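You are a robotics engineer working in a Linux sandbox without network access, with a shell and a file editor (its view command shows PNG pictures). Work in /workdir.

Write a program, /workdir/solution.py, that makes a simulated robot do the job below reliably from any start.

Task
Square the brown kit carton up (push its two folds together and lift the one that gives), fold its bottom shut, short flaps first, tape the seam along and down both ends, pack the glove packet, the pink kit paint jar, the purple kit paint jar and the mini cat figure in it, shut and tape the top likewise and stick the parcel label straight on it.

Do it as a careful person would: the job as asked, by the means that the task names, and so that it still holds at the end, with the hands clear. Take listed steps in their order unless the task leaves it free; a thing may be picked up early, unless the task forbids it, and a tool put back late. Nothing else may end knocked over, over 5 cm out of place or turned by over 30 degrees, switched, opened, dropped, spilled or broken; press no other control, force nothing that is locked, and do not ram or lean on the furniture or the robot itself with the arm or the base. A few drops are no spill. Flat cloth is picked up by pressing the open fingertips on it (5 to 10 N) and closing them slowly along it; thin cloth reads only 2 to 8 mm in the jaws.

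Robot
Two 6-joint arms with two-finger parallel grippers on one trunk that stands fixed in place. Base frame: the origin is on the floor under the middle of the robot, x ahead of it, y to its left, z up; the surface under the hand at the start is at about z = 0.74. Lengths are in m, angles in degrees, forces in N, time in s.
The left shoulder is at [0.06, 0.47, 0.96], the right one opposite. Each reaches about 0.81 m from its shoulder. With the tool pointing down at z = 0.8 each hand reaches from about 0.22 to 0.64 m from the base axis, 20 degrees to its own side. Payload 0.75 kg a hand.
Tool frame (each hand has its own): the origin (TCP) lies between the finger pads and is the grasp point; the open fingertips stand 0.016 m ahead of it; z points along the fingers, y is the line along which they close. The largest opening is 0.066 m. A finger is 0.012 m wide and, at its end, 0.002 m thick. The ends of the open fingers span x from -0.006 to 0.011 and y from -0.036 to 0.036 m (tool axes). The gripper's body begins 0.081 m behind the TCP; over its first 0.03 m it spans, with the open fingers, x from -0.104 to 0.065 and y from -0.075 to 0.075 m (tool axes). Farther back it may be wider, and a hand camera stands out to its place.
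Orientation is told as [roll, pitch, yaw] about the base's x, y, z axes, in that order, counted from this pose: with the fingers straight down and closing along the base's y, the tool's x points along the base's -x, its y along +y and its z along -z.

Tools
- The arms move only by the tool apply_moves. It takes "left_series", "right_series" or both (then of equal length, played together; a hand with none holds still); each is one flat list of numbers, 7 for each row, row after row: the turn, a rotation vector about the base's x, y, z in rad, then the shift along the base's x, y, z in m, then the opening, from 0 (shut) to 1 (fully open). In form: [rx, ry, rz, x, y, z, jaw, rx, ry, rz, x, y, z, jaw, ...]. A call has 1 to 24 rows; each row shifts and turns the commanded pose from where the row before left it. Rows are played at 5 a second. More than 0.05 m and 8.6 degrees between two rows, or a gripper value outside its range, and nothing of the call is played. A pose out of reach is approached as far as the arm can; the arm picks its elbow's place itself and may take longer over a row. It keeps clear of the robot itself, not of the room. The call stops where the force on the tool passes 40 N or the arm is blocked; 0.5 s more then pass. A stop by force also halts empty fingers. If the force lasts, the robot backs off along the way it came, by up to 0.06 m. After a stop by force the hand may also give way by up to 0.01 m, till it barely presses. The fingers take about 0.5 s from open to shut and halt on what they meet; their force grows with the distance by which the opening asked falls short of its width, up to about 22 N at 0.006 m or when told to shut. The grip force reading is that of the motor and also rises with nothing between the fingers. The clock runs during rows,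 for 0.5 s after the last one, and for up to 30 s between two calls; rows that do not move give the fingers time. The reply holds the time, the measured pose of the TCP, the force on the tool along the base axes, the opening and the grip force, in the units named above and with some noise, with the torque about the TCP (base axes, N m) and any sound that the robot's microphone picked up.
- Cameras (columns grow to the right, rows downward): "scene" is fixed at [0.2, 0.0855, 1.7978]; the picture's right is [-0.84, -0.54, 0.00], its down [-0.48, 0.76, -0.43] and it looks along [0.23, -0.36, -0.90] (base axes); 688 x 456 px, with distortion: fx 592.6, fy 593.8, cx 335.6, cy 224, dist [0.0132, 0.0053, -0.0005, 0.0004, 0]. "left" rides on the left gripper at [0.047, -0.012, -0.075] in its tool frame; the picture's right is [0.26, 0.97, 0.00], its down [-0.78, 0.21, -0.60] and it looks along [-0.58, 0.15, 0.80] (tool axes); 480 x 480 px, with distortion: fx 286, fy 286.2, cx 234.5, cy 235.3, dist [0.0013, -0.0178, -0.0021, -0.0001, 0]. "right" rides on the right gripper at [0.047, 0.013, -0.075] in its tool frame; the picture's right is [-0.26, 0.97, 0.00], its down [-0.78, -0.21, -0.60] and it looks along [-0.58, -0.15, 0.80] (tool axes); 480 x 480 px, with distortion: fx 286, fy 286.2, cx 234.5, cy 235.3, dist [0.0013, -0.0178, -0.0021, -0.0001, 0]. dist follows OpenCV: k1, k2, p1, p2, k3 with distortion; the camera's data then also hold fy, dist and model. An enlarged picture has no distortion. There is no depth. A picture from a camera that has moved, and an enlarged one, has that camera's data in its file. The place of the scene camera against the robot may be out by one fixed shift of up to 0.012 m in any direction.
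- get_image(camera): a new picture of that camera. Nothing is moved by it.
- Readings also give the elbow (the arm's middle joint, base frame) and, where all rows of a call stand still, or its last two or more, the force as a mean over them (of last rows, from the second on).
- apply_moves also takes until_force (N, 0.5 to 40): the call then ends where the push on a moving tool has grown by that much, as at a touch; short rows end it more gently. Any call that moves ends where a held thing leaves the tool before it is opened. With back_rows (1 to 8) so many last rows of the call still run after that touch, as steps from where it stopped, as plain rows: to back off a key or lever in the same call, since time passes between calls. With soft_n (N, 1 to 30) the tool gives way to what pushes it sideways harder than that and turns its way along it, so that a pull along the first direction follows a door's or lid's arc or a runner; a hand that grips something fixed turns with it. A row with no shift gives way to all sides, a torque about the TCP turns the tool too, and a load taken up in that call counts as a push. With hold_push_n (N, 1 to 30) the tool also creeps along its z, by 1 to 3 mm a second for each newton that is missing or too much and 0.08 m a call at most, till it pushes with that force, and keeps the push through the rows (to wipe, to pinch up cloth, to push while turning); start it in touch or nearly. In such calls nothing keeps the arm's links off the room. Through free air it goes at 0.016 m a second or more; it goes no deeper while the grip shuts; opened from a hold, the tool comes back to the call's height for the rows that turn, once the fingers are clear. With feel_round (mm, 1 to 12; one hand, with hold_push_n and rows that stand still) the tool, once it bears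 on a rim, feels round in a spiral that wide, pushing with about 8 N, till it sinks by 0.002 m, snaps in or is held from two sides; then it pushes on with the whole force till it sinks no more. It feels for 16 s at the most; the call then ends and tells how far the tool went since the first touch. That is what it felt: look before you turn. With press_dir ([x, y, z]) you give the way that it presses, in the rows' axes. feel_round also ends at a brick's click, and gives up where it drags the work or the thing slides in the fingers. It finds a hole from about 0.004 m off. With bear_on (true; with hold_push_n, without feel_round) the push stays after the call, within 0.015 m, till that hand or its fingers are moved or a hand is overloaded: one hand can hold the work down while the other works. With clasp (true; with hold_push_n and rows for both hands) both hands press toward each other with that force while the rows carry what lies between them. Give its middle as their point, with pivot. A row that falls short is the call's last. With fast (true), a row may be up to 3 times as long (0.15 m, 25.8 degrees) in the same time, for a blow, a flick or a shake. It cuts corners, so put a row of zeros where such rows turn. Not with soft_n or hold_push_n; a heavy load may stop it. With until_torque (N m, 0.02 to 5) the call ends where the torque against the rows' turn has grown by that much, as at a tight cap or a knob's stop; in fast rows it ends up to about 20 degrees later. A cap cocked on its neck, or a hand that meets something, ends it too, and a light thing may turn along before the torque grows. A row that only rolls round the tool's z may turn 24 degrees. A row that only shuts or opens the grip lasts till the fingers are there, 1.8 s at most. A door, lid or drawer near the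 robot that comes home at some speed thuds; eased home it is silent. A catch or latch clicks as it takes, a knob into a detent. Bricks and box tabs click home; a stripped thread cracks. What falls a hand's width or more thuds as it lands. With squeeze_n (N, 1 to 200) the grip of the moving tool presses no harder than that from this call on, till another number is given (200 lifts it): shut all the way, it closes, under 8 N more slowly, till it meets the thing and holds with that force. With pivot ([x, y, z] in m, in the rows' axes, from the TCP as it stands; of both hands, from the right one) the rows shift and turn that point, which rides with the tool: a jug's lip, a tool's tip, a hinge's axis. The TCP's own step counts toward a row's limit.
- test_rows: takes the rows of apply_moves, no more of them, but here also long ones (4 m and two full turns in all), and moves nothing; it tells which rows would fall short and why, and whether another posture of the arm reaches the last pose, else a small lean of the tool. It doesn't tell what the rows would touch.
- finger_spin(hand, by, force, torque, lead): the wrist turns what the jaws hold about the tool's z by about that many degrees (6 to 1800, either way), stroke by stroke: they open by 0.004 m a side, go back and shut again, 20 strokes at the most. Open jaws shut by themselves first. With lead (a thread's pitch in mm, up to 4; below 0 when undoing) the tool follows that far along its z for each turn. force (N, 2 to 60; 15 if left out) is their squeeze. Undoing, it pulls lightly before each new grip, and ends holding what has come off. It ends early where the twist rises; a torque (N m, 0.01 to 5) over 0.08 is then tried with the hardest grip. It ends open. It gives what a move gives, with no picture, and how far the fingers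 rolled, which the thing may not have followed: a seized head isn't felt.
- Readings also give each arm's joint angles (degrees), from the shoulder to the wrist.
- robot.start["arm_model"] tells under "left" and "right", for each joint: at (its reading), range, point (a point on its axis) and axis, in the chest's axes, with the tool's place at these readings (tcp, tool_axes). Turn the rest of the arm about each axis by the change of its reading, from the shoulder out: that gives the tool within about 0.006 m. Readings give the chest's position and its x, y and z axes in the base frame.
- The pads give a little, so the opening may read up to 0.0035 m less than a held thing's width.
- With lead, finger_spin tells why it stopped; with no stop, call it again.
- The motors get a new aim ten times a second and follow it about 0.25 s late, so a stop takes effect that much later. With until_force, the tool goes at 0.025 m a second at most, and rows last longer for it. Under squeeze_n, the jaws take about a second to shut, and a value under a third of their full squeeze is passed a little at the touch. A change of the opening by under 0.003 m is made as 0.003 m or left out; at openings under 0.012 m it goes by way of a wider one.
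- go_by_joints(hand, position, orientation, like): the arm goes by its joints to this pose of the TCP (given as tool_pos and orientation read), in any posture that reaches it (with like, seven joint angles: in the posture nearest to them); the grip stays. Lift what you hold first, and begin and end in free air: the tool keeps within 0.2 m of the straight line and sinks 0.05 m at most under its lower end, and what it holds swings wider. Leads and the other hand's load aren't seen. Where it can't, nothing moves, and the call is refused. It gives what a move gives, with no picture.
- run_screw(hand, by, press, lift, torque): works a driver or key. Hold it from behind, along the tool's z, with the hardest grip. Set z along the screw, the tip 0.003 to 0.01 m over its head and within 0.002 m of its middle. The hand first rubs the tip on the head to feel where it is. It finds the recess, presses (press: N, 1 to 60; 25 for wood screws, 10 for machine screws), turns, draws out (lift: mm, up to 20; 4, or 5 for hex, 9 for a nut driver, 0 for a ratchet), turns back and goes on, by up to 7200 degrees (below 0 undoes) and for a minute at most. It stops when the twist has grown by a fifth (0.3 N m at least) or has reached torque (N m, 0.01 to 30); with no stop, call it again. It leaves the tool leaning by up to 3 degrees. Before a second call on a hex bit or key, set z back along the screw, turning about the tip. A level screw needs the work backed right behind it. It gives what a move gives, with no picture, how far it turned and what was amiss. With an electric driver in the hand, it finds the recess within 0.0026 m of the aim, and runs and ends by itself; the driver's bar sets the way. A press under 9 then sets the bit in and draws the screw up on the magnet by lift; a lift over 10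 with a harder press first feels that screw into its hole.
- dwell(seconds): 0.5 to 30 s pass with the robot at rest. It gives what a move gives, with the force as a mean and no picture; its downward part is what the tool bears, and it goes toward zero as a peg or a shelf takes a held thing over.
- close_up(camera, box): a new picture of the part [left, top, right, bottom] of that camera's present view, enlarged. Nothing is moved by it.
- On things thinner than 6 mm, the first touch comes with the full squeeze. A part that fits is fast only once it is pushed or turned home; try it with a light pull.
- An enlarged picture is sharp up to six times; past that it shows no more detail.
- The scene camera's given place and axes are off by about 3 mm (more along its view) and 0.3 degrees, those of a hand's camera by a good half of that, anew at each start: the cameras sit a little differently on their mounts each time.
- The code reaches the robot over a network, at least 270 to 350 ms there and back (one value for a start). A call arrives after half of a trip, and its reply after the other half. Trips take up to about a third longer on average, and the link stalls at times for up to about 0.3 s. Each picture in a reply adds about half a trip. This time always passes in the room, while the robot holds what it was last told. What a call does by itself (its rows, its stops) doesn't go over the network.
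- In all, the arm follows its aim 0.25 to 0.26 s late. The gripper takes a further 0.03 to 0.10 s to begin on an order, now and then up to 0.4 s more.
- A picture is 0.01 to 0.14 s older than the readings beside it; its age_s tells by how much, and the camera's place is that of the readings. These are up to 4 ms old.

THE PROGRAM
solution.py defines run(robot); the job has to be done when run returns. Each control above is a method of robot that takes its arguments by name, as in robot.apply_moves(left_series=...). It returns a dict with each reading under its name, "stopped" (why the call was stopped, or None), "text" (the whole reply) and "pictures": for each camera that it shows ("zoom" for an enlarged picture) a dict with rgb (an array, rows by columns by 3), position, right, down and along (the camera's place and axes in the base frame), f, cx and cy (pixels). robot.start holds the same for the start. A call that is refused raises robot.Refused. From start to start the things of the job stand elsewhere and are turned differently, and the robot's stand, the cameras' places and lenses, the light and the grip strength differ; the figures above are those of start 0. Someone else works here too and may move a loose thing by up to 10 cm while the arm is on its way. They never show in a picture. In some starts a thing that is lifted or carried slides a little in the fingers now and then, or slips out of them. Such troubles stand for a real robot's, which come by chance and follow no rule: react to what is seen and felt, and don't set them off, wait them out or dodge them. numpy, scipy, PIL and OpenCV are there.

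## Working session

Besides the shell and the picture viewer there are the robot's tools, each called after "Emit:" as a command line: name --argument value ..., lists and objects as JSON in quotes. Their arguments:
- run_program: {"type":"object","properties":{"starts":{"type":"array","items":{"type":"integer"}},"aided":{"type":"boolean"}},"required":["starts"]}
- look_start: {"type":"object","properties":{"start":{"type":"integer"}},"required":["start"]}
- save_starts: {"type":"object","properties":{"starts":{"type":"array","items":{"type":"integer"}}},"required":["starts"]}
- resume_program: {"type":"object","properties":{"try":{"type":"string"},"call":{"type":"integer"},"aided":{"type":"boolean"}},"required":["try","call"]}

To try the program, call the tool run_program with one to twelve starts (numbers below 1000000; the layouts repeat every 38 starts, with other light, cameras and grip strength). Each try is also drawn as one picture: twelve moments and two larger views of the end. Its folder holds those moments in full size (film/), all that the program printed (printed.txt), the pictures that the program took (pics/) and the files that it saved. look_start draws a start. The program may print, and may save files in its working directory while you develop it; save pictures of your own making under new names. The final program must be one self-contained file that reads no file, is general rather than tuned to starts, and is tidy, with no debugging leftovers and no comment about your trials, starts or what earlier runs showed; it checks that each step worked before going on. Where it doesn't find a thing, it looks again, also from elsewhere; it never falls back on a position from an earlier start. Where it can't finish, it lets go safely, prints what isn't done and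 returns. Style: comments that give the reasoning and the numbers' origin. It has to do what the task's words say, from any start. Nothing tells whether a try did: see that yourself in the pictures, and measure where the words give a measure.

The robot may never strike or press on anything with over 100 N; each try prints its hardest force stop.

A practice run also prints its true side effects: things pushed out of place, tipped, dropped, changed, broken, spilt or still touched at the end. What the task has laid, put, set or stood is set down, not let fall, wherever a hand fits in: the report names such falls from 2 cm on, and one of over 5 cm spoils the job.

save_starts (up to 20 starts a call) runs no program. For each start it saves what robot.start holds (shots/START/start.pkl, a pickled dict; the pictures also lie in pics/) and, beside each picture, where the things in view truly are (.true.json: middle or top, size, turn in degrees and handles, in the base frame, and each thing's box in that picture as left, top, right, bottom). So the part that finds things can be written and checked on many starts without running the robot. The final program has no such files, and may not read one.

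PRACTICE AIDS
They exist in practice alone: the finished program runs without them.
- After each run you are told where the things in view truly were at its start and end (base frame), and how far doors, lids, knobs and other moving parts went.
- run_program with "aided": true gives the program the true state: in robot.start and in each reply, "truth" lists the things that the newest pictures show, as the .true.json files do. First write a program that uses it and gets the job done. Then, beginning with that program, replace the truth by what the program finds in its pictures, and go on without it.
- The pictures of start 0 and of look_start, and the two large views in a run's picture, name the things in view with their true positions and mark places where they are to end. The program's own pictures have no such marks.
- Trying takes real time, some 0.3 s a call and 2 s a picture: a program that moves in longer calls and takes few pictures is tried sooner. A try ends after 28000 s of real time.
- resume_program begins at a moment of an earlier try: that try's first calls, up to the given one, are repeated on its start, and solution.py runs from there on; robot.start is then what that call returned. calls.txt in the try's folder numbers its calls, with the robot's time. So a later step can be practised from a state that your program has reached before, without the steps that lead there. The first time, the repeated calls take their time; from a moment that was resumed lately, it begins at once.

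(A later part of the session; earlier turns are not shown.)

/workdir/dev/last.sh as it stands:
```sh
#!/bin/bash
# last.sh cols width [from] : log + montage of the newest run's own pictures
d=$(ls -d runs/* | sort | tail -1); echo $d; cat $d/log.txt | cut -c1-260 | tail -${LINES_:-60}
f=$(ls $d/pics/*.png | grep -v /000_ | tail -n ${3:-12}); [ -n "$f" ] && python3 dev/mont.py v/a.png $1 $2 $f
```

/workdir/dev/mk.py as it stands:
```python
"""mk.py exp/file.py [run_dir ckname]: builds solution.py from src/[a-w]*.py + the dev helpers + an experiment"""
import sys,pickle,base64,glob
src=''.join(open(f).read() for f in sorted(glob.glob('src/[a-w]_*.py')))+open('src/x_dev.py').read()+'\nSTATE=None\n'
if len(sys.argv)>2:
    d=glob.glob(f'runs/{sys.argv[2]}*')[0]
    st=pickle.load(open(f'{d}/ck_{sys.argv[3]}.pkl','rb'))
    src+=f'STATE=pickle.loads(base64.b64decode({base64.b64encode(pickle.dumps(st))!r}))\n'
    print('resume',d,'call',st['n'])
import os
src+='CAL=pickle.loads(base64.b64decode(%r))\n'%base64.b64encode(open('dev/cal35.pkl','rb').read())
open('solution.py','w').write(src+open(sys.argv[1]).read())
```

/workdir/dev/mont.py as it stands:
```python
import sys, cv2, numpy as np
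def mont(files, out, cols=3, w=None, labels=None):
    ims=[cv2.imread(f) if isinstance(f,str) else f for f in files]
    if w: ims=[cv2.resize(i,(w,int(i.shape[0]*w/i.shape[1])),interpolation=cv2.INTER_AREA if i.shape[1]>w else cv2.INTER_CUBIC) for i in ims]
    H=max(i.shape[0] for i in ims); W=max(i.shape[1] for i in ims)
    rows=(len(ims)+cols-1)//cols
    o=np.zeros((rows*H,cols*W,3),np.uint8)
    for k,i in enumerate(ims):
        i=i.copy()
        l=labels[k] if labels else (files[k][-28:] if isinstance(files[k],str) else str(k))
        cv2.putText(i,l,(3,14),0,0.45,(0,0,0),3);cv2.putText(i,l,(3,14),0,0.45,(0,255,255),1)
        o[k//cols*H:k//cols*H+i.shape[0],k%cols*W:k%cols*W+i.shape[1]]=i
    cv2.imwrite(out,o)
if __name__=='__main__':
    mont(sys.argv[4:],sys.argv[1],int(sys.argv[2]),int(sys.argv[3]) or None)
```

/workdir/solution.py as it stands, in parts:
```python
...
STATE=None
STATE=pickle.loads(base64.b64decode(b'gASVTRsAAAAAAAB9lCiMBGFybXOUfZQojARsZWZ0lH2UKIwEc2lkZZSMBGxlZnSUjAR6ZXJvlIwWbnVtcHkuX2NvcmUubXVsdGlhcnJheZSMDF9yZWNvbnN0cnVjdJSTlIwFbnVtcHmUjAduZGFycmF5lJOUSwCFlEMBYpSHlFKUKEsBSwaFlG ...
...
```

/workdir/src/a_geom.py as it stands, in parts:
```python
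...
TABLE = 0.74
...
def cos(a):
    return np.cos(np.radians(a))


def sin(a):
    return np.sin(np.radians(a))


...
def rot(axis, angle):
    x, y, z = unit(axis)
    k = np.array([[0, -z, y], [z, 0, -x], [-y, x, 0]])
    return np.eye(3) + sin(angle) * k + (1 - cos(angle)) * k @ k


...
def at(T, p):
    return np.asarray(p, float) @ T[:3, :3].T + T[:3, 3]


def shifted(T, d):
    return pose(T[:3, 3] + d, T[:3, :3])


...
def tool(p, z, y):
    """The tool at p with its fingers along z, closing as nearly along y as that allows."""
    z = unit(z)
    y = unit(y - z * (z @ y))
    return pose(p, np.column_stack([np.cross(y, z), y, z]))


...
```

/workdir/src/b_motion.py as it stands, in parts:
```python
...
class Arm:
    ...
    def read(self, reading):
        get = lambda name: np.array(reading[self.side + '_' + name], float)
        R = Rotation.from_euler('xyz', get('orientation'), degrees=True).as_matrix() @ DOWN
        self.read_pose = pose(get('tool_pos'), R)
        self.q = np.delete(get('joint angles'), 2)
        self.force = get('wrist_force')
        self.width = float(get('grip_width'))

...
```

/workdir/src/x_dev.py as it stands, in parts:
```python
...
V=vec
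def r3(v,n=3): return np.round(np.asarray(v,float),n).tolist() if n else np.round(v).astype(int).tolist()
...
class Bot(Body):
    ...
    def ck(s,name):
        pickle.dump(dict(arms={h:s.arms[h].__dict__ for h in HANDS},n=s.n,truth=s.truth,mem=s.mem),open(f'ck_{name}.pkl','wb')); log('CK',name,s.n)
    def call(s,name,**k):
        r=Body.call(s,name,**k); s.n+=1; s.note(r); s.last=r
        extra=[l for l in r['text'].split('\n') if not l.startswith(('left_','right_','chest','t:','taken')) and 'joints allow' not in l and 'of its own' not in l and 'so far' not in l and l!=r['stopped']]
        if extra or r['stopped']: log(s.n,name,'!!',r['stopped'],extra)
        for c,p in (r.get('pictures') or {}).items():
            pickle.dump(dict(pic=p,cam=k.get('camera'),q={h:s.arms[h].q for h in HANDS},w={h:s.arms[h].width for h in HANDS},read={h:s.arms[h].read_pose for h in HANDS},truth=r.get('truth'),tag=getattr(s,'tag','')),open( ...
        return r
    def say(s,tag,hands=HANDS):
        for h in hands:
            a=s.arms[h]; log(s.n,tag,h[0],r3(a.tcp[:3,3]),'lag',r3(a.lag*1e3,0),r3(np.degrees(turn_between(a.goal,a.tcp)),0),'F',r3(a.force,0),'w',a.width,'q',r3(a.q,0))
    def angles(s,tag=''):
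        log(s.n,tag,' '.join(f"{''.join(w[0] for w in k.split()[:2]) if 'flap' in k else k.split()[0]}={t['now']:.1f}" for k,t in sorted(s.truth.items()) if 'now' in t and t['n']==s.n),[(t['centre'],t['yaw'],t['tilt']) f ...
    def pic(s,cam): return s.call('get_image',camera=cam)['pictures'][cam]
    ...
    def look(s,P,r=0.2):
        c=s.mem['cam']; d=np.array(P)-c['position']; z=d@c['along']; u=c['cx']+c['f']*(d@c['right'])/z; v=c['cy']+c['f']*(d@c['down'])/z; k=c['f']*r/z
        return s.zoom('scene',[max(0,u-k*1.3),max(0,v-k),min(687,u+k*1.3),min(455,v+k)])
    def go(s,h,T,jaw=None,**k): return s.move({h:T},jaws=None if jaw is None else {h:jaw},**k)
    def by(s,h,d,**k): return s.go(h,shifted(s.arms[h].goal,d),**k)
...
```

View /workdir/v/a.png

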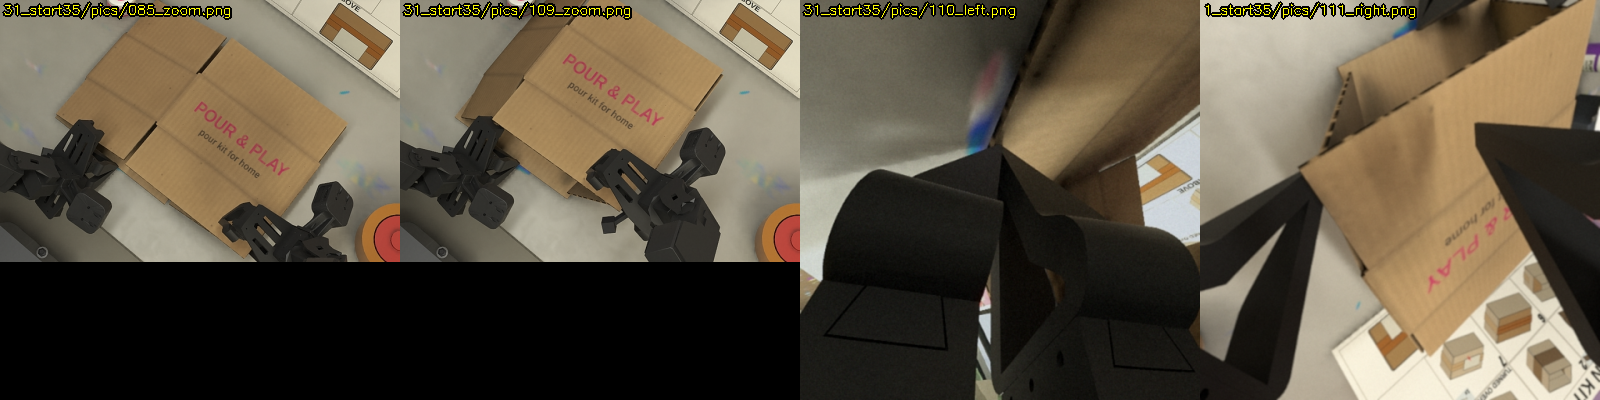

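```bash
cd /workdir; cat > exp/e14.py <<'EOF'
def run(robot):
    b=Bot(robot,STATE)
    yaw=-89; e=rot(Z,yaw)@X; t=np.cross(Z,e); O=V(0.485,-0.106,TABLE)-0.11*e; C=O+0.185*e
    def W(tag): b.angles(tag+str(r3(b.right.lag*1e3,0))+str(r3(b.right.force,0)))
    b.look(C)
    L=tool(O+0.11*e-0.115*t+0.0035*Z,-Z+1.05*t+0.2*e,t); L=shifted(L,-L[:3,:3]@V(0.004,-0.002,0.016))
    b.by('left',Z*0.02); b.go('left',shifted(L,0.006*Z)); b.by('left',-Z*0.022,speed=0.04); b.say('pin'); W('repin')
    G=b.right.goal
    arc=lambda th:0.15*(e*cos(th)+Z*sin(th))
    def to(*ths):
        b.go('right',[shifted(G,arc(th)-arc(29)) for th in ths],speed=0.07); W(f'th{ths[-1]}')
    to(40,50); to(60,70); to(80,90); b.ck('t90'); b.look(C)
    to(80,70); to(60,50); to(40,30); b.look(C)
    to(40,50,60,70,80,90); to(100,110); to(120); b.ck('t120'); b.look(C); to(110,100); to(90,80); to(70,60); to(50,40); b.ck('back')
    b.look(C); b.pic('left'); b.pic('right')
EOF
python3 dev/mk.py exp/e14.py 031 th30
```

```text
resume runs/031_start35 call 77
```

Emit:
resume_program --try "031_start35" --call 77 --aided true

```text
start 35: the program ran to its end; ended at 155 s after 23 calls; force stops 0; side effects: kit carton front bottom is still touched; picture: runs/032_start35/film.png
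truly, at the start (base frame, m): brown kit carton middle [0.474, -0.105, 0.742], turned -90.0 degrees; glove packet middle [0.44, 0.348, 0.753], turned 91.0 degrees; brown kit carton inside top [0.429, -0.105, 0.818], turned -90.0 degrees; kit paint jar middle [0.566, 0.042, 0.765], turned 7.0 degrees; kit paint jar middle [0.497, 0.235, 0.765], turned 35.0 degrees; mini cat figure middle [0.352, 0.304, 0.778], turned -99.0 degrees; parcel label middle [0.594, 0.195, 0.815], turned -90.0 degrees; brown kit carton left bottom flap middle [0.389, -0.07, 0.748], turned to 0.0 degrees (shut 90.0, open 0.0); brown kit carton front bottom flap middle [0.385, -0.105, 0.742], turned to 0.0 degrees (shut 90.0, open 0.0); label feeder middle [0.62, 0.195, 0.777], turned -90.0 degrees; brown kit carton back bottom flap middle [0.385, -0.255, 0.751], turned to 0.0 degrees (shut 90.0, open 0.0); brown kit carton left wall middle [0.474, -0.07, 0.748], turned to 2.0 degrees (shut 90.0, open 0.0); brown kit carton back wall middle [0.474, -0.255, 0.751], turned to 178.0 degrees (shut 90.0, open 0.0); brown kit carton left top flap middle [0.559, -0.07, 0.748], turned to 0.0 degrees (shut 90.0, open 0.0)
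truly, at the end (base frame, m): brown kit carton middle [0.492, -0.091, 0.742], turned -90.0 degrees; glove packet middle [0.44, 0.348, 0.753], turned 91.0 degrees; brown kit carton inside top [0.447, -0.091, 0.818], turned -90.0 degrees; kit paint jar middle [0.566, 0.042, 0.765], turned 7.0 degrees; kit paint jar middle [0.497, 0.235, 0.765], turned 35.0 degrees; mini cat figure middle [0.352, 0.304, 0.778], turned -99.0 degrees; parcel label middle [0.594, 0.195, 0.815], turned -90.0 degrees; brown kit carton front bottom flap middle [0.403, -0.091, 0.742], turned to -0.0 degrees (shut 90.0, open 0.0); brown kit carton left bottom flap middle [0.407, -0.055, 0.755], turned to -0.2 degrees (shut 90.0, open 0.0); brown kit carton back bottom flap middle [0.402, -0.24, 0.764], turned to -1.2 degrees (shut 90.0, open 0.0); brown kit carton left wall middle [0.492, -0.056, 0.755], turned to 6.9 degrees (shut 90.0, open 0.0); brown kit carton back wall middle [0.491, -0.24, 0.764], turned to 173.1 degrees (shut 90.0, open 0.0); brown kit carton front top flap middle [0.58, -0.092, 0.742], turned to 0.6 degrees (shut 90.0, open 0.0); brown kit carton left top flap middle [0.577, -0.056, 0.755], turned to -0.0 degrees (shut 90.0, open 0.0); brown kit carton right top flap middle [0.576, -0.276, 0.751], turned to -0.0 degrees (shut 90.0, open 0.0); brown kit carton back top flap middle [0.58, -0.24, 0.764], turned to 0.0 degrees (shut 90.0, open 0.0)
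truly, parts that move: brown kit carton left bottom flap turns from 90 (shut) to 0 (open) degrees: 0 at the start, -0.2 to 0.4 on the way, -0.2 at the end; brown kit carton front bottom flap turns from 90 (shut) to 0 (open) degrees: 0 at the start, -2.8 to 0 on the way, -0 at the end; brown kit carton back bottom flap turns from 90 (shut) to 0 (open) degrees: 0 at the start, -1.2 to 0 on the way, -1.2 at the end; brown kit carton left wall turns from 90 (shut) to 0 (open) degrees: 2 at the start, 2 to 29.3 on the way, 6.9 at the end; brown kit carton back wall turns from 90 (shut) to 0 (open) degrees: 178 at the start, 150.7 to 178 on the way, 173.1 at the end; brown kit carton left top flap turns from 90 (shut) to 0 (open) degrees: 0 at the start, 0 to 0 on the way, -0 at the end; brown kit carton right bottom flap turns from 90 (shut) to 0 (open) degrees: 2.1 at the start, 1.1 to 2.8 on the way, 1.1 at the end; brown kit carton right wall turns from 90 (shut) to 0 (open) degrees: 21 at the start, 5.5 to 29.3 on the way, 6.9 at the end
```

```bash
cd /workdir; dev/last.sh 3 500 6
```

```text
runs/032_start35
81 pin l [0.361, -0.117, 0.758] lag [1, -7, 17] [-1, -1, -1] F [-6, 17, 13] w 0.0 q [74, 68, 47, -52, 52, 17]
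81 pin r [0.381, -0.325, 0.848] lag [1, 0, 1] [0, 0, 0] F [1, -1, -6] w 0.0659 q [7, 14, 125, 45, 49, -33]
81 repin[1, 0, 1][1, -1, -6] bb=-1.2 back=173.1 fb=-0.0 ft=0.6 lb=-0.2 lt=-0.0 left=6.9 rb=1.1 right=6.9 [([0.491, -0.09, 0.742], -90.0, 0)]
82 th50[0, -1, 1][0, 0, -7] bb=-1.2 back=173.1 fb=-0.0 ft=0.6 lb=-0.2 lt=-0.0 left=6.9 rb=1.1 right=6.9 [([0.491, -0.09, 0.742], -90.0, 0)]
83 th70[0, 1, 1][2, 0, -5] bb=-1.2 back=173.1 fb=-0.0 ft=0.6 lb=-0.2 lt=-0.0 left=6.9 rb=1.1 right=6.9 [([0.491, -0.091, 0.742], -90.0, 0)]
84 th90[0, 0, 0][-6, -4, 1] bb=-1.2 back=173.1 fb=-0.0 ft=0.6 lb=-0.2 lt=-0.0 left=6.9 rb=1.1 right=6.9 [([0.491, -0.091, 0.742], -90.0, 0)]
CK t90 84
86 th70[1, 1, 2][7, 4, -2] bb=-1.2 back=173.1 fb=-0.0 ft=0.6 lb=-0.2 lt=-0.0 left=6.9 rb=1.1 right=6.9 [([0.491, -0.091, 0.742], -90.0, 0)]
87 th50[0, 0, 0][0, -1, 4] bb=-1.2 back=173.1 fb=-0.0 ft=0.6 lb=-0.2 lt=-0.0 left=6.9 rb=1.1 right=6.9 [([0.491, -0.091, 0.742], -90.0, 0)]
88 th30[0, 0, 1][0, 1, 4] bb=-1.2 back=173.1 fb=-0.0 ft=0.6 lb=-0.2 lt=-0.0 left=6.9 rb=1.1 right=6.9 [([0.491, -0.091, 0.742], -90.0, 0)]
90 th90[1, -2, 1][-6, -4, 1] bb=-1.2 back=173.1 fb=-0.0 ft=0.6 lb=-0.2 lt=-0.0 left=6.9 rb=1.1 right=6.9 [([0.492, -0.091, 0.742], -90.0, 0)]
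91 th110[1, 0, 2][-6, -5, 1] bb=-1.2 back=173.1 fb=-0.0 ft=0.6 lb=-0.2 lt=-0.0 left=6.9 rb=1.1 right=6.9 [([0.492, -0.091, 0.742], -90.0, 0)]
92 th120[0, 0, 4][-4, -4, 0] bb=-1.2 back=173.1 fb=-0.0 ft=0.6 lb=-0.2 lt=-0.0 left=6.9 rb=1.1 right=6.9 [([0.492, -0.091, 0.742], -90.0, 0)]
CK t120 92
94 th100[0, 1, 0][7, 6, -2] bb=-1.2 back=173.1 fb=-0.0 ft=0.6 lb=-0.2 lt=-0.0 left=6.9 rb=1.1 right=6.9 [([0.492, -0.091, 0.742], -90.0, 0)]
95 th80[-1, 1, 1][8, 6, -2] bb=-1.2 back=173.1 fb=-0.0 ft=0.6 lb=-0.2 lt=-0.0 left=6.9 rb=1.1 right=6.9 [([0.492, -0.091, 0.742], -90.0, 0)]
96 th60[0, 0, 2][2, 2, 2] bb=-1.2 back=173.1 fb=-0.0 ft=0.6 lb=-0.2 lt=-0.0 left=6.9 rb=1.1 right=6.9 [([0.492, -0.091, 0.742], -90.0, 0)]
97 th40[1, 0, -1][1, 0, 4] bb=-1.2 back=173.1 fb=-0.0 ft=0.6 lb=-0.2 lt=-0.0 left=6.9 rb=1.1 right=6.9 [([0.492, -0.091, 0.742], -90.0, 0)]
CK back 97
```

View /workdir/v/a.png

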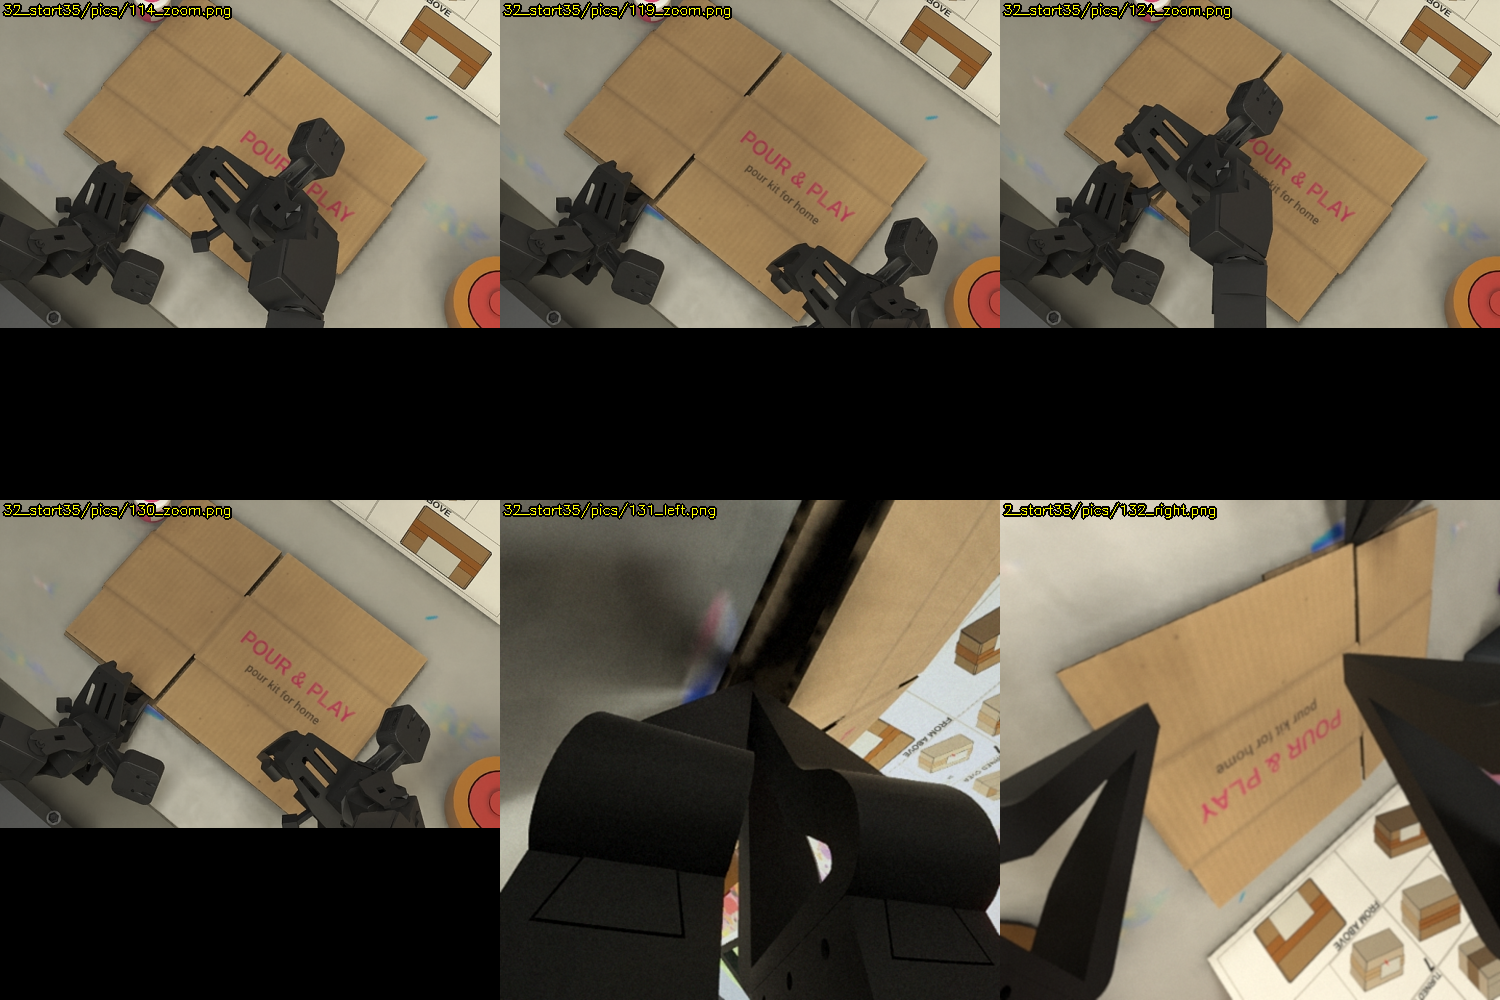

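```bash
cd /workdir; python3 - <<'EOF'
s=open('exp/e14.py').read()
a=s.index("    L=tool("); z=s.index("    G=b.right.goal")
s=s[:a]+"""    c=V(0.006,-0.002,0.016); tip=at(b.left.tcp,c)
    L=tool(tip,-Z+1.05*t+0.2*e,t); L=shifted(L,-L[:3,:3]@c)
    b.go('left',shifted(L,-0.017*Z+0.002*t),turn=15); b.say('pin'); W('repin')
"""+s[z:]
open('exp/e14.py','w').write(s)
EOF
python3 dev/mk.py exp/e14.py 031 th30
```

```text
resume runs/031_start35 call 77
```

Emit:
resume_program --try "031_start35" --call 77 --aided true

```text
start 35: the program crashed; ended at 124 s after 1 calls; force stops 0; side effects: kit carton right bottom is still touched; kit carton front bottom is still touched; picture: runs/033_start35/film.png
truly, at the start (base frame, m): brown kit carton middle [0.474, -0.105, 0.742], turned -90.0 degrees; glove packet middle [0.44, 0.348, 0.753], turned 91.0 degrees; brown kit carton inside top [0.429, -0.105, 0.818], turned -90.0 degrees; kit paint jar middle [0.566, 0.042, 0.765], turned 7.0 degrees; kit paint jar middle [0.497, 0.235, 0.765], turned 35.0 degrees; mini cat figure middle [0.352, 0.304, 0.778], turned -99.0 degrees; parcel label middle [0.594, 0.195, 0.815], turned -90.0 degrees; brown kit carton left bottom flap middle [0.389, -0.07, 0.748], turned to 0.0 degrees (shut 90.0, open 0.0); brown kit carton front bottom flap middle [0.385, -0.105, 0.742], turned to 0.0 degrees (shut 90.0, open 0.0); label feeder middle [0.62, 0.195, 0.777], turned -90.0 degrees; brown kit carton back bottom flap middle [0.385, -0.255, 0.751], turned to 0.0 degrees (shut 90.0, open 0.0); brown kit carton left wall middle [0.474, -0.07, 0.748], turned to 2.0 degrees (shut 90.0, open 0.0); brown kit carton back wall middle [0.474, -0.255, 0.751],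 turned to 178.0 degrees (shut 90.0, open 0.0); brown kit carton left top flap middle [0.559, -0.07, 0.748], turned to 0.0 degrees (shut 90.0, open 0.0)
truly, at the end (base frame, m): brown kit carton middle [0.485, -0.106, 0.743], turned -89.0 degrees; glove packet middle [0.44, 0.348, 0.753], turned 91.0 degrees; brown kit carton inside top [0.442, -0.107, 0.821], turned -89.0 degrees; kit paint jar middle [0.566, 0.042, 0.765], turned 7.0 degrees; kit paint jar middle [0.497, 0.235, 0.765], turned 35.0 degrees; mini cat figure middle [0.352, 0.304, 0.778], turned -99.0 degrees; parcel label middle [0.594, 0.195, 0.815], turned -90.0 degrees; brown kit carton front bottom flap middle [0.396, -0.108, 0.743], turned to -2.8 degrees (shut 90.0, open 0.0); brown kit carton right bottom flap middle [0.404, -0.284, 0.783], turned to 2.8 degrees (shut 90.0, open 0.0); brown kit carton left bottom flap middle [0.4, -0.063, 0.785], turned to 0.4 degrees (shut 90.0, open 0.0); brown kit carton back bottom flap middle [0.4, -0.239, 0.823], turned to -1.1 degrees (shut 90.0, open 0.0); brown kit carton right wall middle [0.489, -0.283, 0.78], turned to 29.3 degrees (shut 90.0, open 0.0); brown kit carton back wall middle [0.489, -0.237, 0.82], turned to 150.7 degrees (shut 90.0, open 0.0); brown kit carton left wall middle [0.484, -0.061, 0.783], turned to 29.3 degrees (shut 90.0, open 0.0); brown kit carton right top flap middle [0.574, -0.281, 0.778], turned to -0.0 degrees (shut 90.0, open 0.0); brown kit carton back top flap middle [0.578, -0.235, 0.819], turned to 0.0 degrees (shut 90.0, open 0.0)
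truly, parts that move: brown kit carton left bottom flap turns from 90 (shut) to 0 (open) degrees: 0 at the start, 0 to 0.4 on the way, 0.4 at the end; brown kit carton front bottom flap turns from 90 (shut) to 0 (open) degrees: 0 at the start, -2.8 to 0 on the way, -2.8 at the end; brown kit carton back bottom flap turns from 90 (shut) to 0 (open) degrees: 0 at the start, -1.1 to 0 on the way, -1.1 at the end; brown kit carton left wall turns from 90 (shut) to 0 (open) degrees: 2 at the start, 2 to 29.3 on the way, 29.3 at the end; brown kit carton back wall turns from 90 (shut) to 0 (open) degrees: 178 at the start, 150.7 to 178 on the way, 150.7 at the end; brown kit carton left top flap turns from 90 (shut) to 0 (open) degrees: 0 at the start, 0 to 0 on the way, 0 at the end; brown kit carton right bottom flap turns from 90 (shut) to 0 (open) degrees: 2.8 at the start, 2.8 to 2.8 on the way, 2.8 at the end; brown kit carton right wall turns from 90 (shut) to 0 (open) degrees: 29.1 at the start, 29.1 to 29.3 on the way, 29.3 at the end
Traceback (most recent call last):
  File "solution.py", line 478, in run
    b.go('left',shifted(L,-0.017*Z+0.002*t),turn=15); b.say('pin'); W('repin')
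    ~~~~^^^^^^^^^^^^^^^^^^^^^^^^^^^^^^^^^^^^^^^^^^^^
  File "solution.py", line 443, in go
    def go(s,h,T,jaw=None,**k): return s.move({h:T},jaws=None if jaw is None else {h:jaw},**k)
                                       ~~~~~~^^^^^^^^^^^^^^^^^^^^^^^^^^^^^^^^^^^^^^^^^^^^^^^^^
  File "solution.py", line 265, in move
    raise Trouble(f'the {side} hand cannot reach {np.round(T[:3, 3], 2)}')
<run_path>.Trouble: the left hand cannot reach [ 0.35 -0.13  0.74]
```

```bash
cd /workdir; dev/last.sh 3 500 6
```

```text
runs/033_start35cat: runs/033_start35/log.txt: No such file or directory
```

View /workdir/v/a.png

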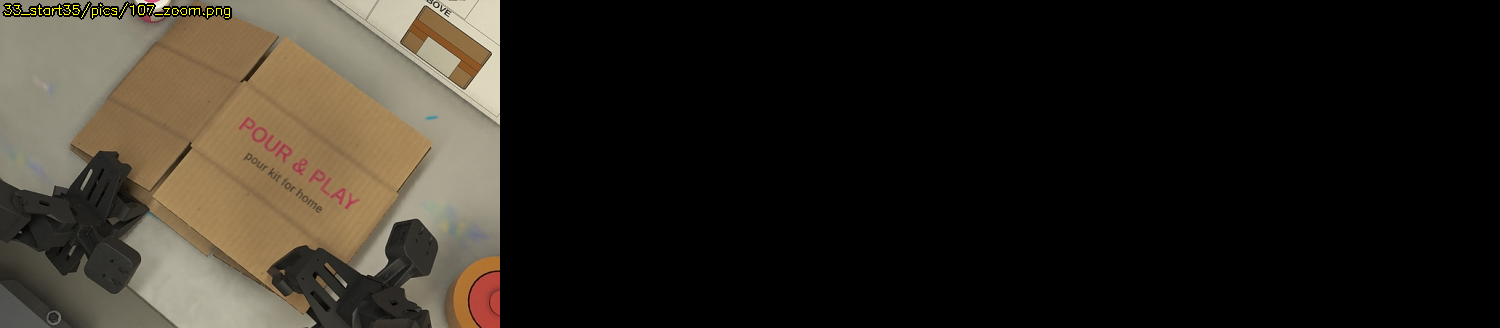

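```bash
cd /workdir; cat dev/dry.py dev/lib.py
```

```text
"""dry.py start: runs solution.py against a kinematic stand-in (no physics) to catch code errors and unreachable poses"""
import sys,os,pickle,json,numpy as np
from scipy.spatial.transform import Rotation as Rot
s=int(sys.argv[1]); st=pickle.load(open(f'/workdir/shots/{s}/start.pkl','rb'))
T={}
for c in ('scene','left','right'):
    for t in json.load(open(f'/workdir/shots/{s}/pics/000_{c}.true.json'))['things']: T[t['name']+str(t.get('centre'))]=t
st['truth']=list(T.values())
K=G={}; exec(compile(open('/workdir/solution.py').read(),'solution.py','exec'),G)
K['FRICTION'][:]=0; K['SAG'][:]=0
class Robot:
    class Refused(Exception): pass
    def __init__(s):
        s.start=st; s.rd=dict(st); s.n=0; s.bad=0; s.rows=0
        s.cmd={h:K['rpy'](s.rd[h+'_tool_pos'],s.rd[h+'_orientation']) for h in ('left','right')}
        if G.get('STATE'):
            for h,a in G['STATE']['arms'].items(): s.rd[h+'_joint angles']=np.insert(a['q'],2,0); s.put(h,a['sent'])
    def put(s,h,T):
        q0=np.delete(s.rd[h+'_joint angles'],2); q=K['ik'](h,T,q0); s.cmd[h]=T
        if q is None or np.abs(q-q0).max()>25 or abs(q[4])<10:
            s.bad+=1
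            if s.bad<12: print('call',s.n,h,'BAD',K['r3'](T[:3,3]),'from',K['r3'](q0,0),'to',None if q is None else K['r3'](q,0))
        if q is not None: s.rd[h+'_joint angles']=list(np.insert(q,2,0))
        s.rd[h+'_tool_pos']=list(T[:3,3]); s.rd[h+'_orientation']=Rot.from_matrix(T[:3,:3]@K['DOWN'].T).as_euler('xyz',degrees=True)
    def reply(s): s.n+=1; return dict(s.rd,text='',stopped=None,pictures=dict(st['pictures'],zoom=st['pictures']['scene']),truth=st['truth'])
    def apply_moves(s,left_series=None,right_series=None,**k):
        s.rows+=len(left_series or right_series)//7
        for h,r in (('left',left_series),('right',right_series)):
            for row in np.reshape(r or [],(-1,7)):
                assert np.linalg.norm(row[:3])<=np.radians(8.6) and np.linalg.norm(row[3:6])<=0.05
                s.put(h,K['pose'](s.cmd[h][:3,3]+row[3:6],Rot.from_rotvec(row[:3]).as_matrix()@s.cmd[h][:3,:3])); s.rd[h+'_grip_width']=row[6]*0.066
        return dict(s.reply(),pictures={})
    def go_by_joints(s,hand,position,orientation,like=None):
        if like: s.rd[hand+'_joint angles']=like
        s.put(hand,K['rpy'](position,orientation)); return dict(s.reply(),pictures={})
    def __getattr__(s,n): return lambda **k:s.reply()
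os.makedirs('/tmp/dry',exist_ok=True); os.chdir('/tmp/dry'); open('log.txt','w').close()
r=Robot(); G['run'](r); print('dry ok',r.n,'calls',r.rows,'rows',r.bad,'bad')
import glob as _g
for _f in sorted(_g.glob('/workdir/src/[a-x]_*.py')): exec(compile(open(_f).read(),_f,'exec'))
np.set_printoptions(precision=3,suppress=True,linewidth=170)
```

```bash
cd /workdir; sed -i 's/-Z+1.05\*t+0.2\*e/-Z+1.0*t+0.4*e/' exp/e14.py; python3 dev/mk.py exp/e14.py 031 th30; python3 dev/dry.py 35
```

```text
resume runs/031_start35 call 77
dry ok 21 calls 64 rows 0 bad
```

Emit:
resume_program --try "031_start35" --call 77 --aided true

```text
start 35: the program ran to its end; ended at 153 s after 21 calls; force stops 0; side effects: kit carton back bottom is still touched; kit carton front bottom is still touched; kit carton right bottom is still touched; picture: runs/034_start35/film.png
truly, at the start (base frame, m): brown kit carton middle [0.474, -0.105, 0.742], turned -90.0 degrees; glove packet middle [0.44, 0.348, 0.753], turned 91.0 degrees; brown kit carton inside top [0.429, -0.105, 0.818], turned -90.0 degrees; kit paint jar middle [0.566, 0.042, 0.765], turned 7.0 degrees; kit paint jar middle [0.497, 0.235, 0.765], turned 35.0 degrees; mini cat figure middle [0.352, 0.304, 0.778], turned -99.0 degrees; parcel label middle [0.594, 0.195, 0.815], turned -90.0 degrees; brown kit carton left bottom flap middle [0.389, -0.07, 0.748], turned to 0.0 degrees (shut 90.0, open 0.0); brown kit carton front bottom flap middle [0.385, -0.105, 0.742], turned to 0.0 degrees (shut 90.0, open 0.0); label feeder middle [0.62, 0.195, 0.777], turned -90.0 degrees; brown kit carton back bottom flap middle [0.385, -0.255, 0.751], turned to 0.0 degrees (shut 90.0, open 0.0); brown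 kit carton left wall middle [0.474, -0.07, 0.748], turned to 2.0 degrees (shut 90.0, open 0.0); brown kit carton back wall middle [0.474, -0.255, 0.751], turned to 178.0 degrees (shut 90.0, open 0.0); brown kit carton left top flap middle [0.559, -0.07, 0.748], turned to 0.0 degrees (shut 90.0, open 0.0)
truly, at the end (base frame, m): brown kit carton middle [0.486, -0.108, 0.742], turned -89.0 degrees; glove packet middle [0.44, 0.348, 0.753], turned 91.0 degrees; brown kit carton inside top [0.441, -0.109, 0.819], turned -89.0 degrees; kit paint jar middle [0.565, 0.058, 0.765], turned 10.0 degrees; kit paint jar middle [0.497, 0.235, 0.765], turned 35.0 degrees; mini cat figure middle [0.352, 0.304, 0.778], turned -99.0 degrees; parcel label middle [0.594, 0.195, 0.815], turned -90.0 degrees; brown kit carton front bottom flap middle [0.397, -0.11, 0.742], turned to 0.2 degrees (shut 90.0, open 0.0); brown kit carton right bottom flap middle [0.405, -0.278, 0.791], turned to -1.2 degrees (shut 90.0, open 0.0); brown kit carton back bottom flap middle [0.4, -0.222, 0.846], turned to -1.1 degrees (shut 90.0, open 0.0); brown kit carton left bottom flap middle [0.4, -0.055, 0.795], turned to 0.4 degrees (shut 90.0, open 0.0); brown kit carton right wall middle [0.49, -0.275, 0.792], turned to 41.5 degrees (shut 90.0, open 0.0); brown kit carton back wall middle [0.489, -0.22, 0.845], turned to 138.5 degrees (shut 90.0, open 0.0); brown kit carton left wall middle [0.485, -0.053, 0.795], turned to 41.5 degrees (shut 90.0, open 0.0); brown kit carton right top flap middle [0.575, -0.273, 0.792], turned to -0.0 degrees (shut 90.0, open 0.0); brown kit carton back top flap middle [0.577, -0.218, 0.845], turned to 0.0 degrees (shut 90.0, open 0.0)
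truly, parts that move: brown kit carton left bottom flap turns from 90 (shut) to 0 (open) degrees: 0 at the start, 0 to 0.4 on the way, 0.4 at the end; brown kit carton front bottom flap turns from 90 (shut) to 0 (open) degrees: 0 at the start, -2.8 to 0.2 on the way, 0.2 at the end; brown kit carton back bottom flap turns from 90 (shut) to 0 (open) degrees: 0 at the start, -1.8 to 0 on the way, -1.1 at the end; brown kit carton left wall turns from 90 (shut) to 0 (open) degrees: 2 at the start, 2 to 120.9 on the way, 41.5 at the end; brown kit carton back wall turns from 90 (shut) to 0 (open) degrees: 178 at the start, 59.1 to 178 on the way, 138.5 at the end; brown kit carton left top flap turns from 90 (shut) to 0 (open) degrees: 0 at the start, 0 to 0 on the way, 0 at the end; brown kit carton right bottom flap turns from 90 (shut) to 0 (open) degrees: 2.8 at the start, -1.2 to 6.5 on the way, -1.2 at the end; brown kit carton right wall turns from 90 (shut) to 0 (open) degrees: 29.1 at the start, 29.1 to 120.9 on the way, 41.5 at the end
```

```bash
cd /workdir; dev/last.sh 3 500 6
```

```text
runs/034_start35
79 pin l [0.352, -0.131, 0.76] lag [2, -6, 18] [-1, -1, -1] F [-4, 14, 12] w 0.0 q [74, 64, 55, -56, 42, 29]
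79 pin r [0.381, -0.325, 0.847] lag [1, -1, 0] [0, 0, 0] F [1, -2, -9] w 0.0659 q [7, 14, 126, 45, 49, -33]
79 repin[1, -1, 0][1, -2, -9] bb=-1.1 bt=0.0 back=149.3 fb=-1.3 lb=0.4 left=30.7 rb=2.9 rt=-0.0 right=30.7 [([0.486, -0.108, 0.742], -89.0, 1)]
80 th50[1, -1, -2][0, -1, -7] bb=-1.1 bt=0.0 back=129.4 fb=-1.4 lb=0.4 left=50.6 rb=4.9 rt=-0.0 right=50.6 [([0.486, -0.108, 0.742], -89.0, 1)]
81 th70[0, -1, -2][1, -2, -7] bb=-1.1 bt=0.0 back=109.5 fb=-2.0 lb=0.4 left=70.5 rb=6.5 rt=-0.0 right=70.5 [([0.486, -0.108, 0.743], -89.0, 1)]
82 th90[1, -2, 0][-6, -6, -1] bb=-1.1 bt=0.0 back=88.5 fb=-2.4 lb=0.4 left=91.5 rb=6.5 rt=-0.0 right=91.5 [([0.486, -0.108, 0.743], -89.0, 1)]
CK t90 82
84 th70[0, 1, 0][8, 3, -3] bb=-1.1 bt=0.0 back=106.8 fb=-0.0 lb=0.4 left=73.2 rb=4.3 rt=-0.0 right=73.2 [([0.486, -0.108, 0.742], -89.0, 0)]
85 th50[-1, 1, 0][2, 1, 4] bb=-1.1 bt=0.0 back=127.4 fb=-0.0 lb=0.4 left=52.6 rb=2.7 rt=-0.0 right=52.6 [([0.486, -0.108, 0.742], -89.0, 0)]
86 th30[1, 0, 0][2, 0, 4] bb=-1.1 bt=0.0 back=145.2 fb=-0.0 lb=0.4 left=34.8 rb=1.4 rt=-0.0 right=34.8 [([0.486, -0.108, 0.742], -89.0, 0)]
88 th90[2, -1, 0][-6, -5, 2] bb=-1.1 bt=0.0 back=88.8 fb=-0.0 lb=0.4 left=91.2 rb=0.9 rt=-0.0 right=91.2 [([0.486, -0.108, 0.742], -89.0, 0)]
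89 th110[1, -3, 1][-6, -8, -2] bb=-1.7 bt=0.0 back=69.8 fb=-0.1 lb=0.4 left=110.2 rb=0.9 rt=-0.0 right=110.2 [([0.486, -0.108, 0.742], -89.0, 0)]
90 th120[3, -2, 2][-4, -6, 1] bb=-1.8 bt=0.0 back=59.4 fb=-1.2 ft=1.0 lb=0.4 left=120.6 rb=0.9 right=120.6 [([0.486, -0.108, 0.742], -89.0, 1)]
CK t120 90
92 th100[0, -2, -2][6, 5, -4] bb=-1.8 bt=0.0 back=79.8 fb=-0.0 lb=0.4 left=100.2 rb=0.9 rt=-0.0 right=100.2 [([0.486, -0.108, 0.742], -89.0, 0)]
93 th80[0, 0, 2][7, 4, -3] bb=-1.7 bt=0.0 back=98.6 fb=-0.0 lb=0.4 left=81.4 rb=0.9 rt=-0.0 right=81.4 [([0.486, -0.108, 0.742], -89.0, 0)]
94 th60[0, 2, 3][2, 1, 2] bb=-1.3 bt=0.0 back=117.6 fb=-0.0 lb=0.4 left=62.4 rb=0.9 rt=-0.0 right=62.4 [([0.486, -0.108, 0.742], -89.0, 0)]
95 th40[0, 1, 1][0, 0, 5] bb=-1.1 bt=0.0 back=138.2 fb=-0.0 lb=0.4 left=41.8 rb=-1.2 rt=-0.0 right=41.8 [([0.486, -0.108, 0.742], -89.0, 0)]
CK back 95
```

View /workdir/v/a.png

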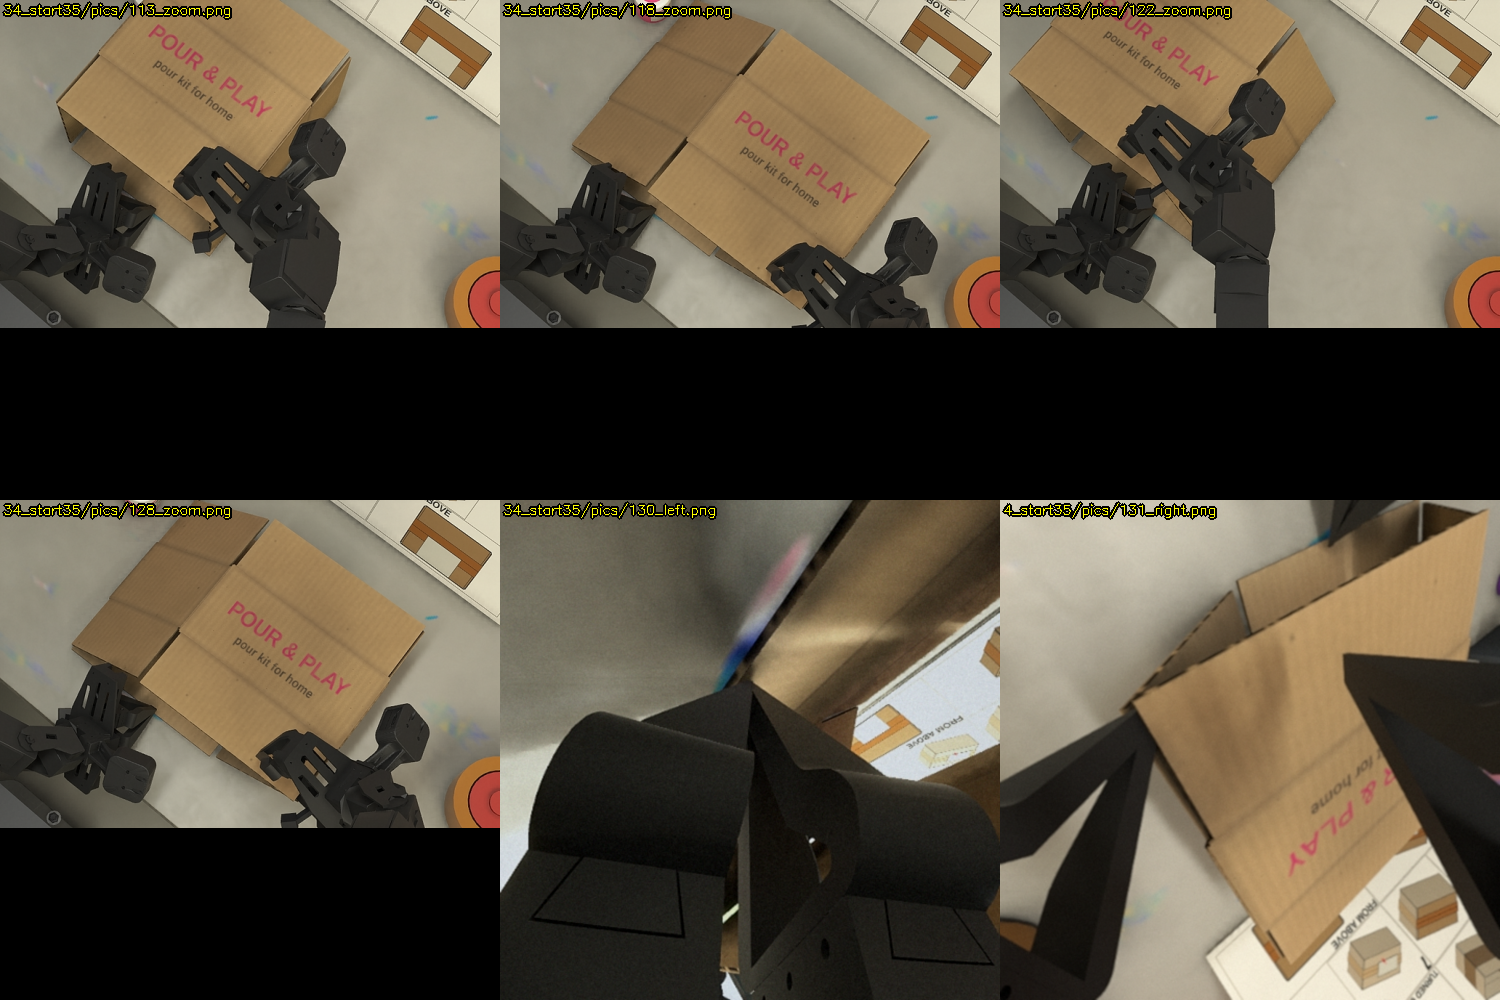

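```bash
cd /workdir; cat > exp/e14.py <<'EOF'
def run(robot):
    b=Bot(robot,STATE)
    yaw=-89; e=rot(Z,yaw)@X; t=np.cross(Z,e); O=V(0.485,-0.106,TABLE)-0.11*e; C=O+0.185*e
    def W(tag): b.angles(tag+str(r3(b.right.lag*1e3,0))+str(r3(b.right.force,0)))
    b.look(C)
    G=b.right.goal
    arc=lambda th:0.15*(e*cos(th)+Z*sin(th))
    def to(*ths):
        b.go('right',[shifted(G,arc(th)-arc(120)) for th in ths],speed=0.07); W(f'th{ths[-1]}')
    to(110,100,90,80,70,60,50,40); to(30); to(20); to(10); to(20,30,40,50,60,70,80,90,100,110,120)
    b.call('dwell',seconds=25); W('dwell')
    to(110,100); to(90,80); to(70,60); to(50,40); to(30); to(20); to(10)
    b.look(C)
EOF
python3 dev/mk.py exp/e14.py 034 t120;  python3 dev/dry.py 35
```

```text
resume runs/034_start35 call 90
dry ok 15 calls 66 rows 0 bad
```

Emit:
resume_program --try "034_start35" --call 90 --aided true

```text
start 35: the program ran to its end; ended at 194 s after 15 calls; force stops 0; side effects: kit carton back bottom is still touched; kit carton right bottom is still touched; kit carton front bottom is still touched; picture: runs/035_start35/film.png
truly, at the start (base frame, m): brown kit carton middle [0.474, -0.105, 0.742], turned -90.0 degrees; glove packet middle [0.44, 0.348, 0.753], turned 91.0 degrees; brown kit carton inside top [0.429, -0.105, 0.818], turned -90.0 degrees; kit paint jar middle [0.566, 0.042, 0.765], turned 7.0 degrees; kit paint jar middle [0.497, 0.235, 0.765], turned 35.0 degrees; mini cat figure middle [0.352, 0.304, 0.778], turned -99.0 degrees; parcel label middle [0.594, 0.195, 0.815], turned -90.0 degrees; brown kit carton left bottom flap middle [0.389, -0.07, 0.748], turned to 0.0 degrees (shut 90.0, open 0.0); brown kit carton front bottom flap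 middle [0.385, -0.105, 0.742], turned to 0.0 degrees (shut 90.0, open 0.0); label feeder middle [0.62, 0.195, 0.777], turned -90.0 degrees; brown kit carton back bottom flap middle [0.385, -0.255, 0.751], turned to 0.0 degrees (shut 90.0, open 0.0); brown kit carton left wall middle [0.474, -0.07, 0.748], turned to 2.0 degrees (shut 90.0, open 0.0); brown kit carton back wall middle [0.474, -0.255, 0.751], turned to 178.0 degrees (shut 90.0, open 0.0); brown kit carton left top flap middle [0.559, -0.07, 0.748], turned to 0.0 degrees (shut 90.0, open 0.0)
truly, at the end (base frame, m): brown kit carton middle [0.486, -0.108, 0.743], turned -88.0 degrees; glove packet middle [0.44, 0.348, 0.753], turned 91.0 degrees; brown kit carton inside top [0.443, -0.109, 0.821], turned -88.0 degrees; kit paint jar middle [0.565, 0.06, 0.765], turned 10.0 degrees; kit paint jar middle [0.497, 0.235, 0.765], turned 35.0 degrees; mini cat figure middle [0.352, 0.304, 0.778], turned -99.0 degrees; parcel label middle [0.594, 0.195, 0.815], turned -90.0 degrees; brown kit carton front bottom flap middle [0.398, -0.11, 0.743], turned to -3.0 degrees (shut 90.0, open 0.0); brown kit carton right bottom flap middle [0.407, -0.295, 0.755], turned to -3.4 degrees (shut 90.0, open 0.0); brown kit carton left bottom flap middle [0.401, -0.074, 0.761], turned to 0.4 degrees (shut 90.0, open 0.0); brown kit carton back bottom flap middle [0.402, -0.258, 0.775], turned to -3.5 degrees (shut 90.0, open 0.0); brown kit carton right wall middle [0.491, -0.292, 0.755], turned to 9.3 degrees (shut 90.0, open 0.0); brown kit carton back wall middle [0.491, -0.256, 0.771], turned to 170.7 degrees (shut 90.0, open 0.0); brown kit carton left wall middle [0.486, -0.071, 0.759], turned to 9.3 degrees (shut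 90.0, open 0.0); brown kit carton right top flap middle [0.576, -0.29, 0.754], turned to 0.4 degrees (shut 90.0, open 0.0); brown kit carton back top flap middle [0.58, -0.253, 0.769], turned to 0.0 degrees (shut 90.0, open 0.0)
truly, parts that move: brown kit carton left bottom flap turns from 90 (shut) to 0 (open) degrees: 0 at the start, 0 to 0.4 on the way, 0.4 at the end; brown kit carton front bottom flap turns from 90 (shut) to 0 (open) degrees: 0 at the start, -3 to 0 on the way, -3 at the end; brown kit carton back bottom flap turns from 90 (shut) to 0 (open) degrees: 0 at the start, -3.5 to 0 on the way, -3.5 at the end; brown kit carton left wall turns from 90 (shut) to 0 (open) degrees: 2 at the start, 2 to 121.6 on the way, 9.3 at the end; brown kit carton back wall turns from 90 (shut) to 0 (open) degrees: 178 at the start, 58.4 to 178 on the way, 170.7 at the end; brown kit carton left top flap turns from 90 (shut) to 0 (open) degrees: 0 at the start, 0 to 0 on the way, 0 at the end; brown kit carton right bottom flap turns from 90 (shut) to 0 (open) degrees: 2.8 at the start, -3.4 to 6.5 on the way, -3.4 at the end; brown kit carton right wall turns from 90 (shut) to 0 (open) degrees: 29.1 at the start, 9 to 121.6 on the way, 9.3 at the end
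```

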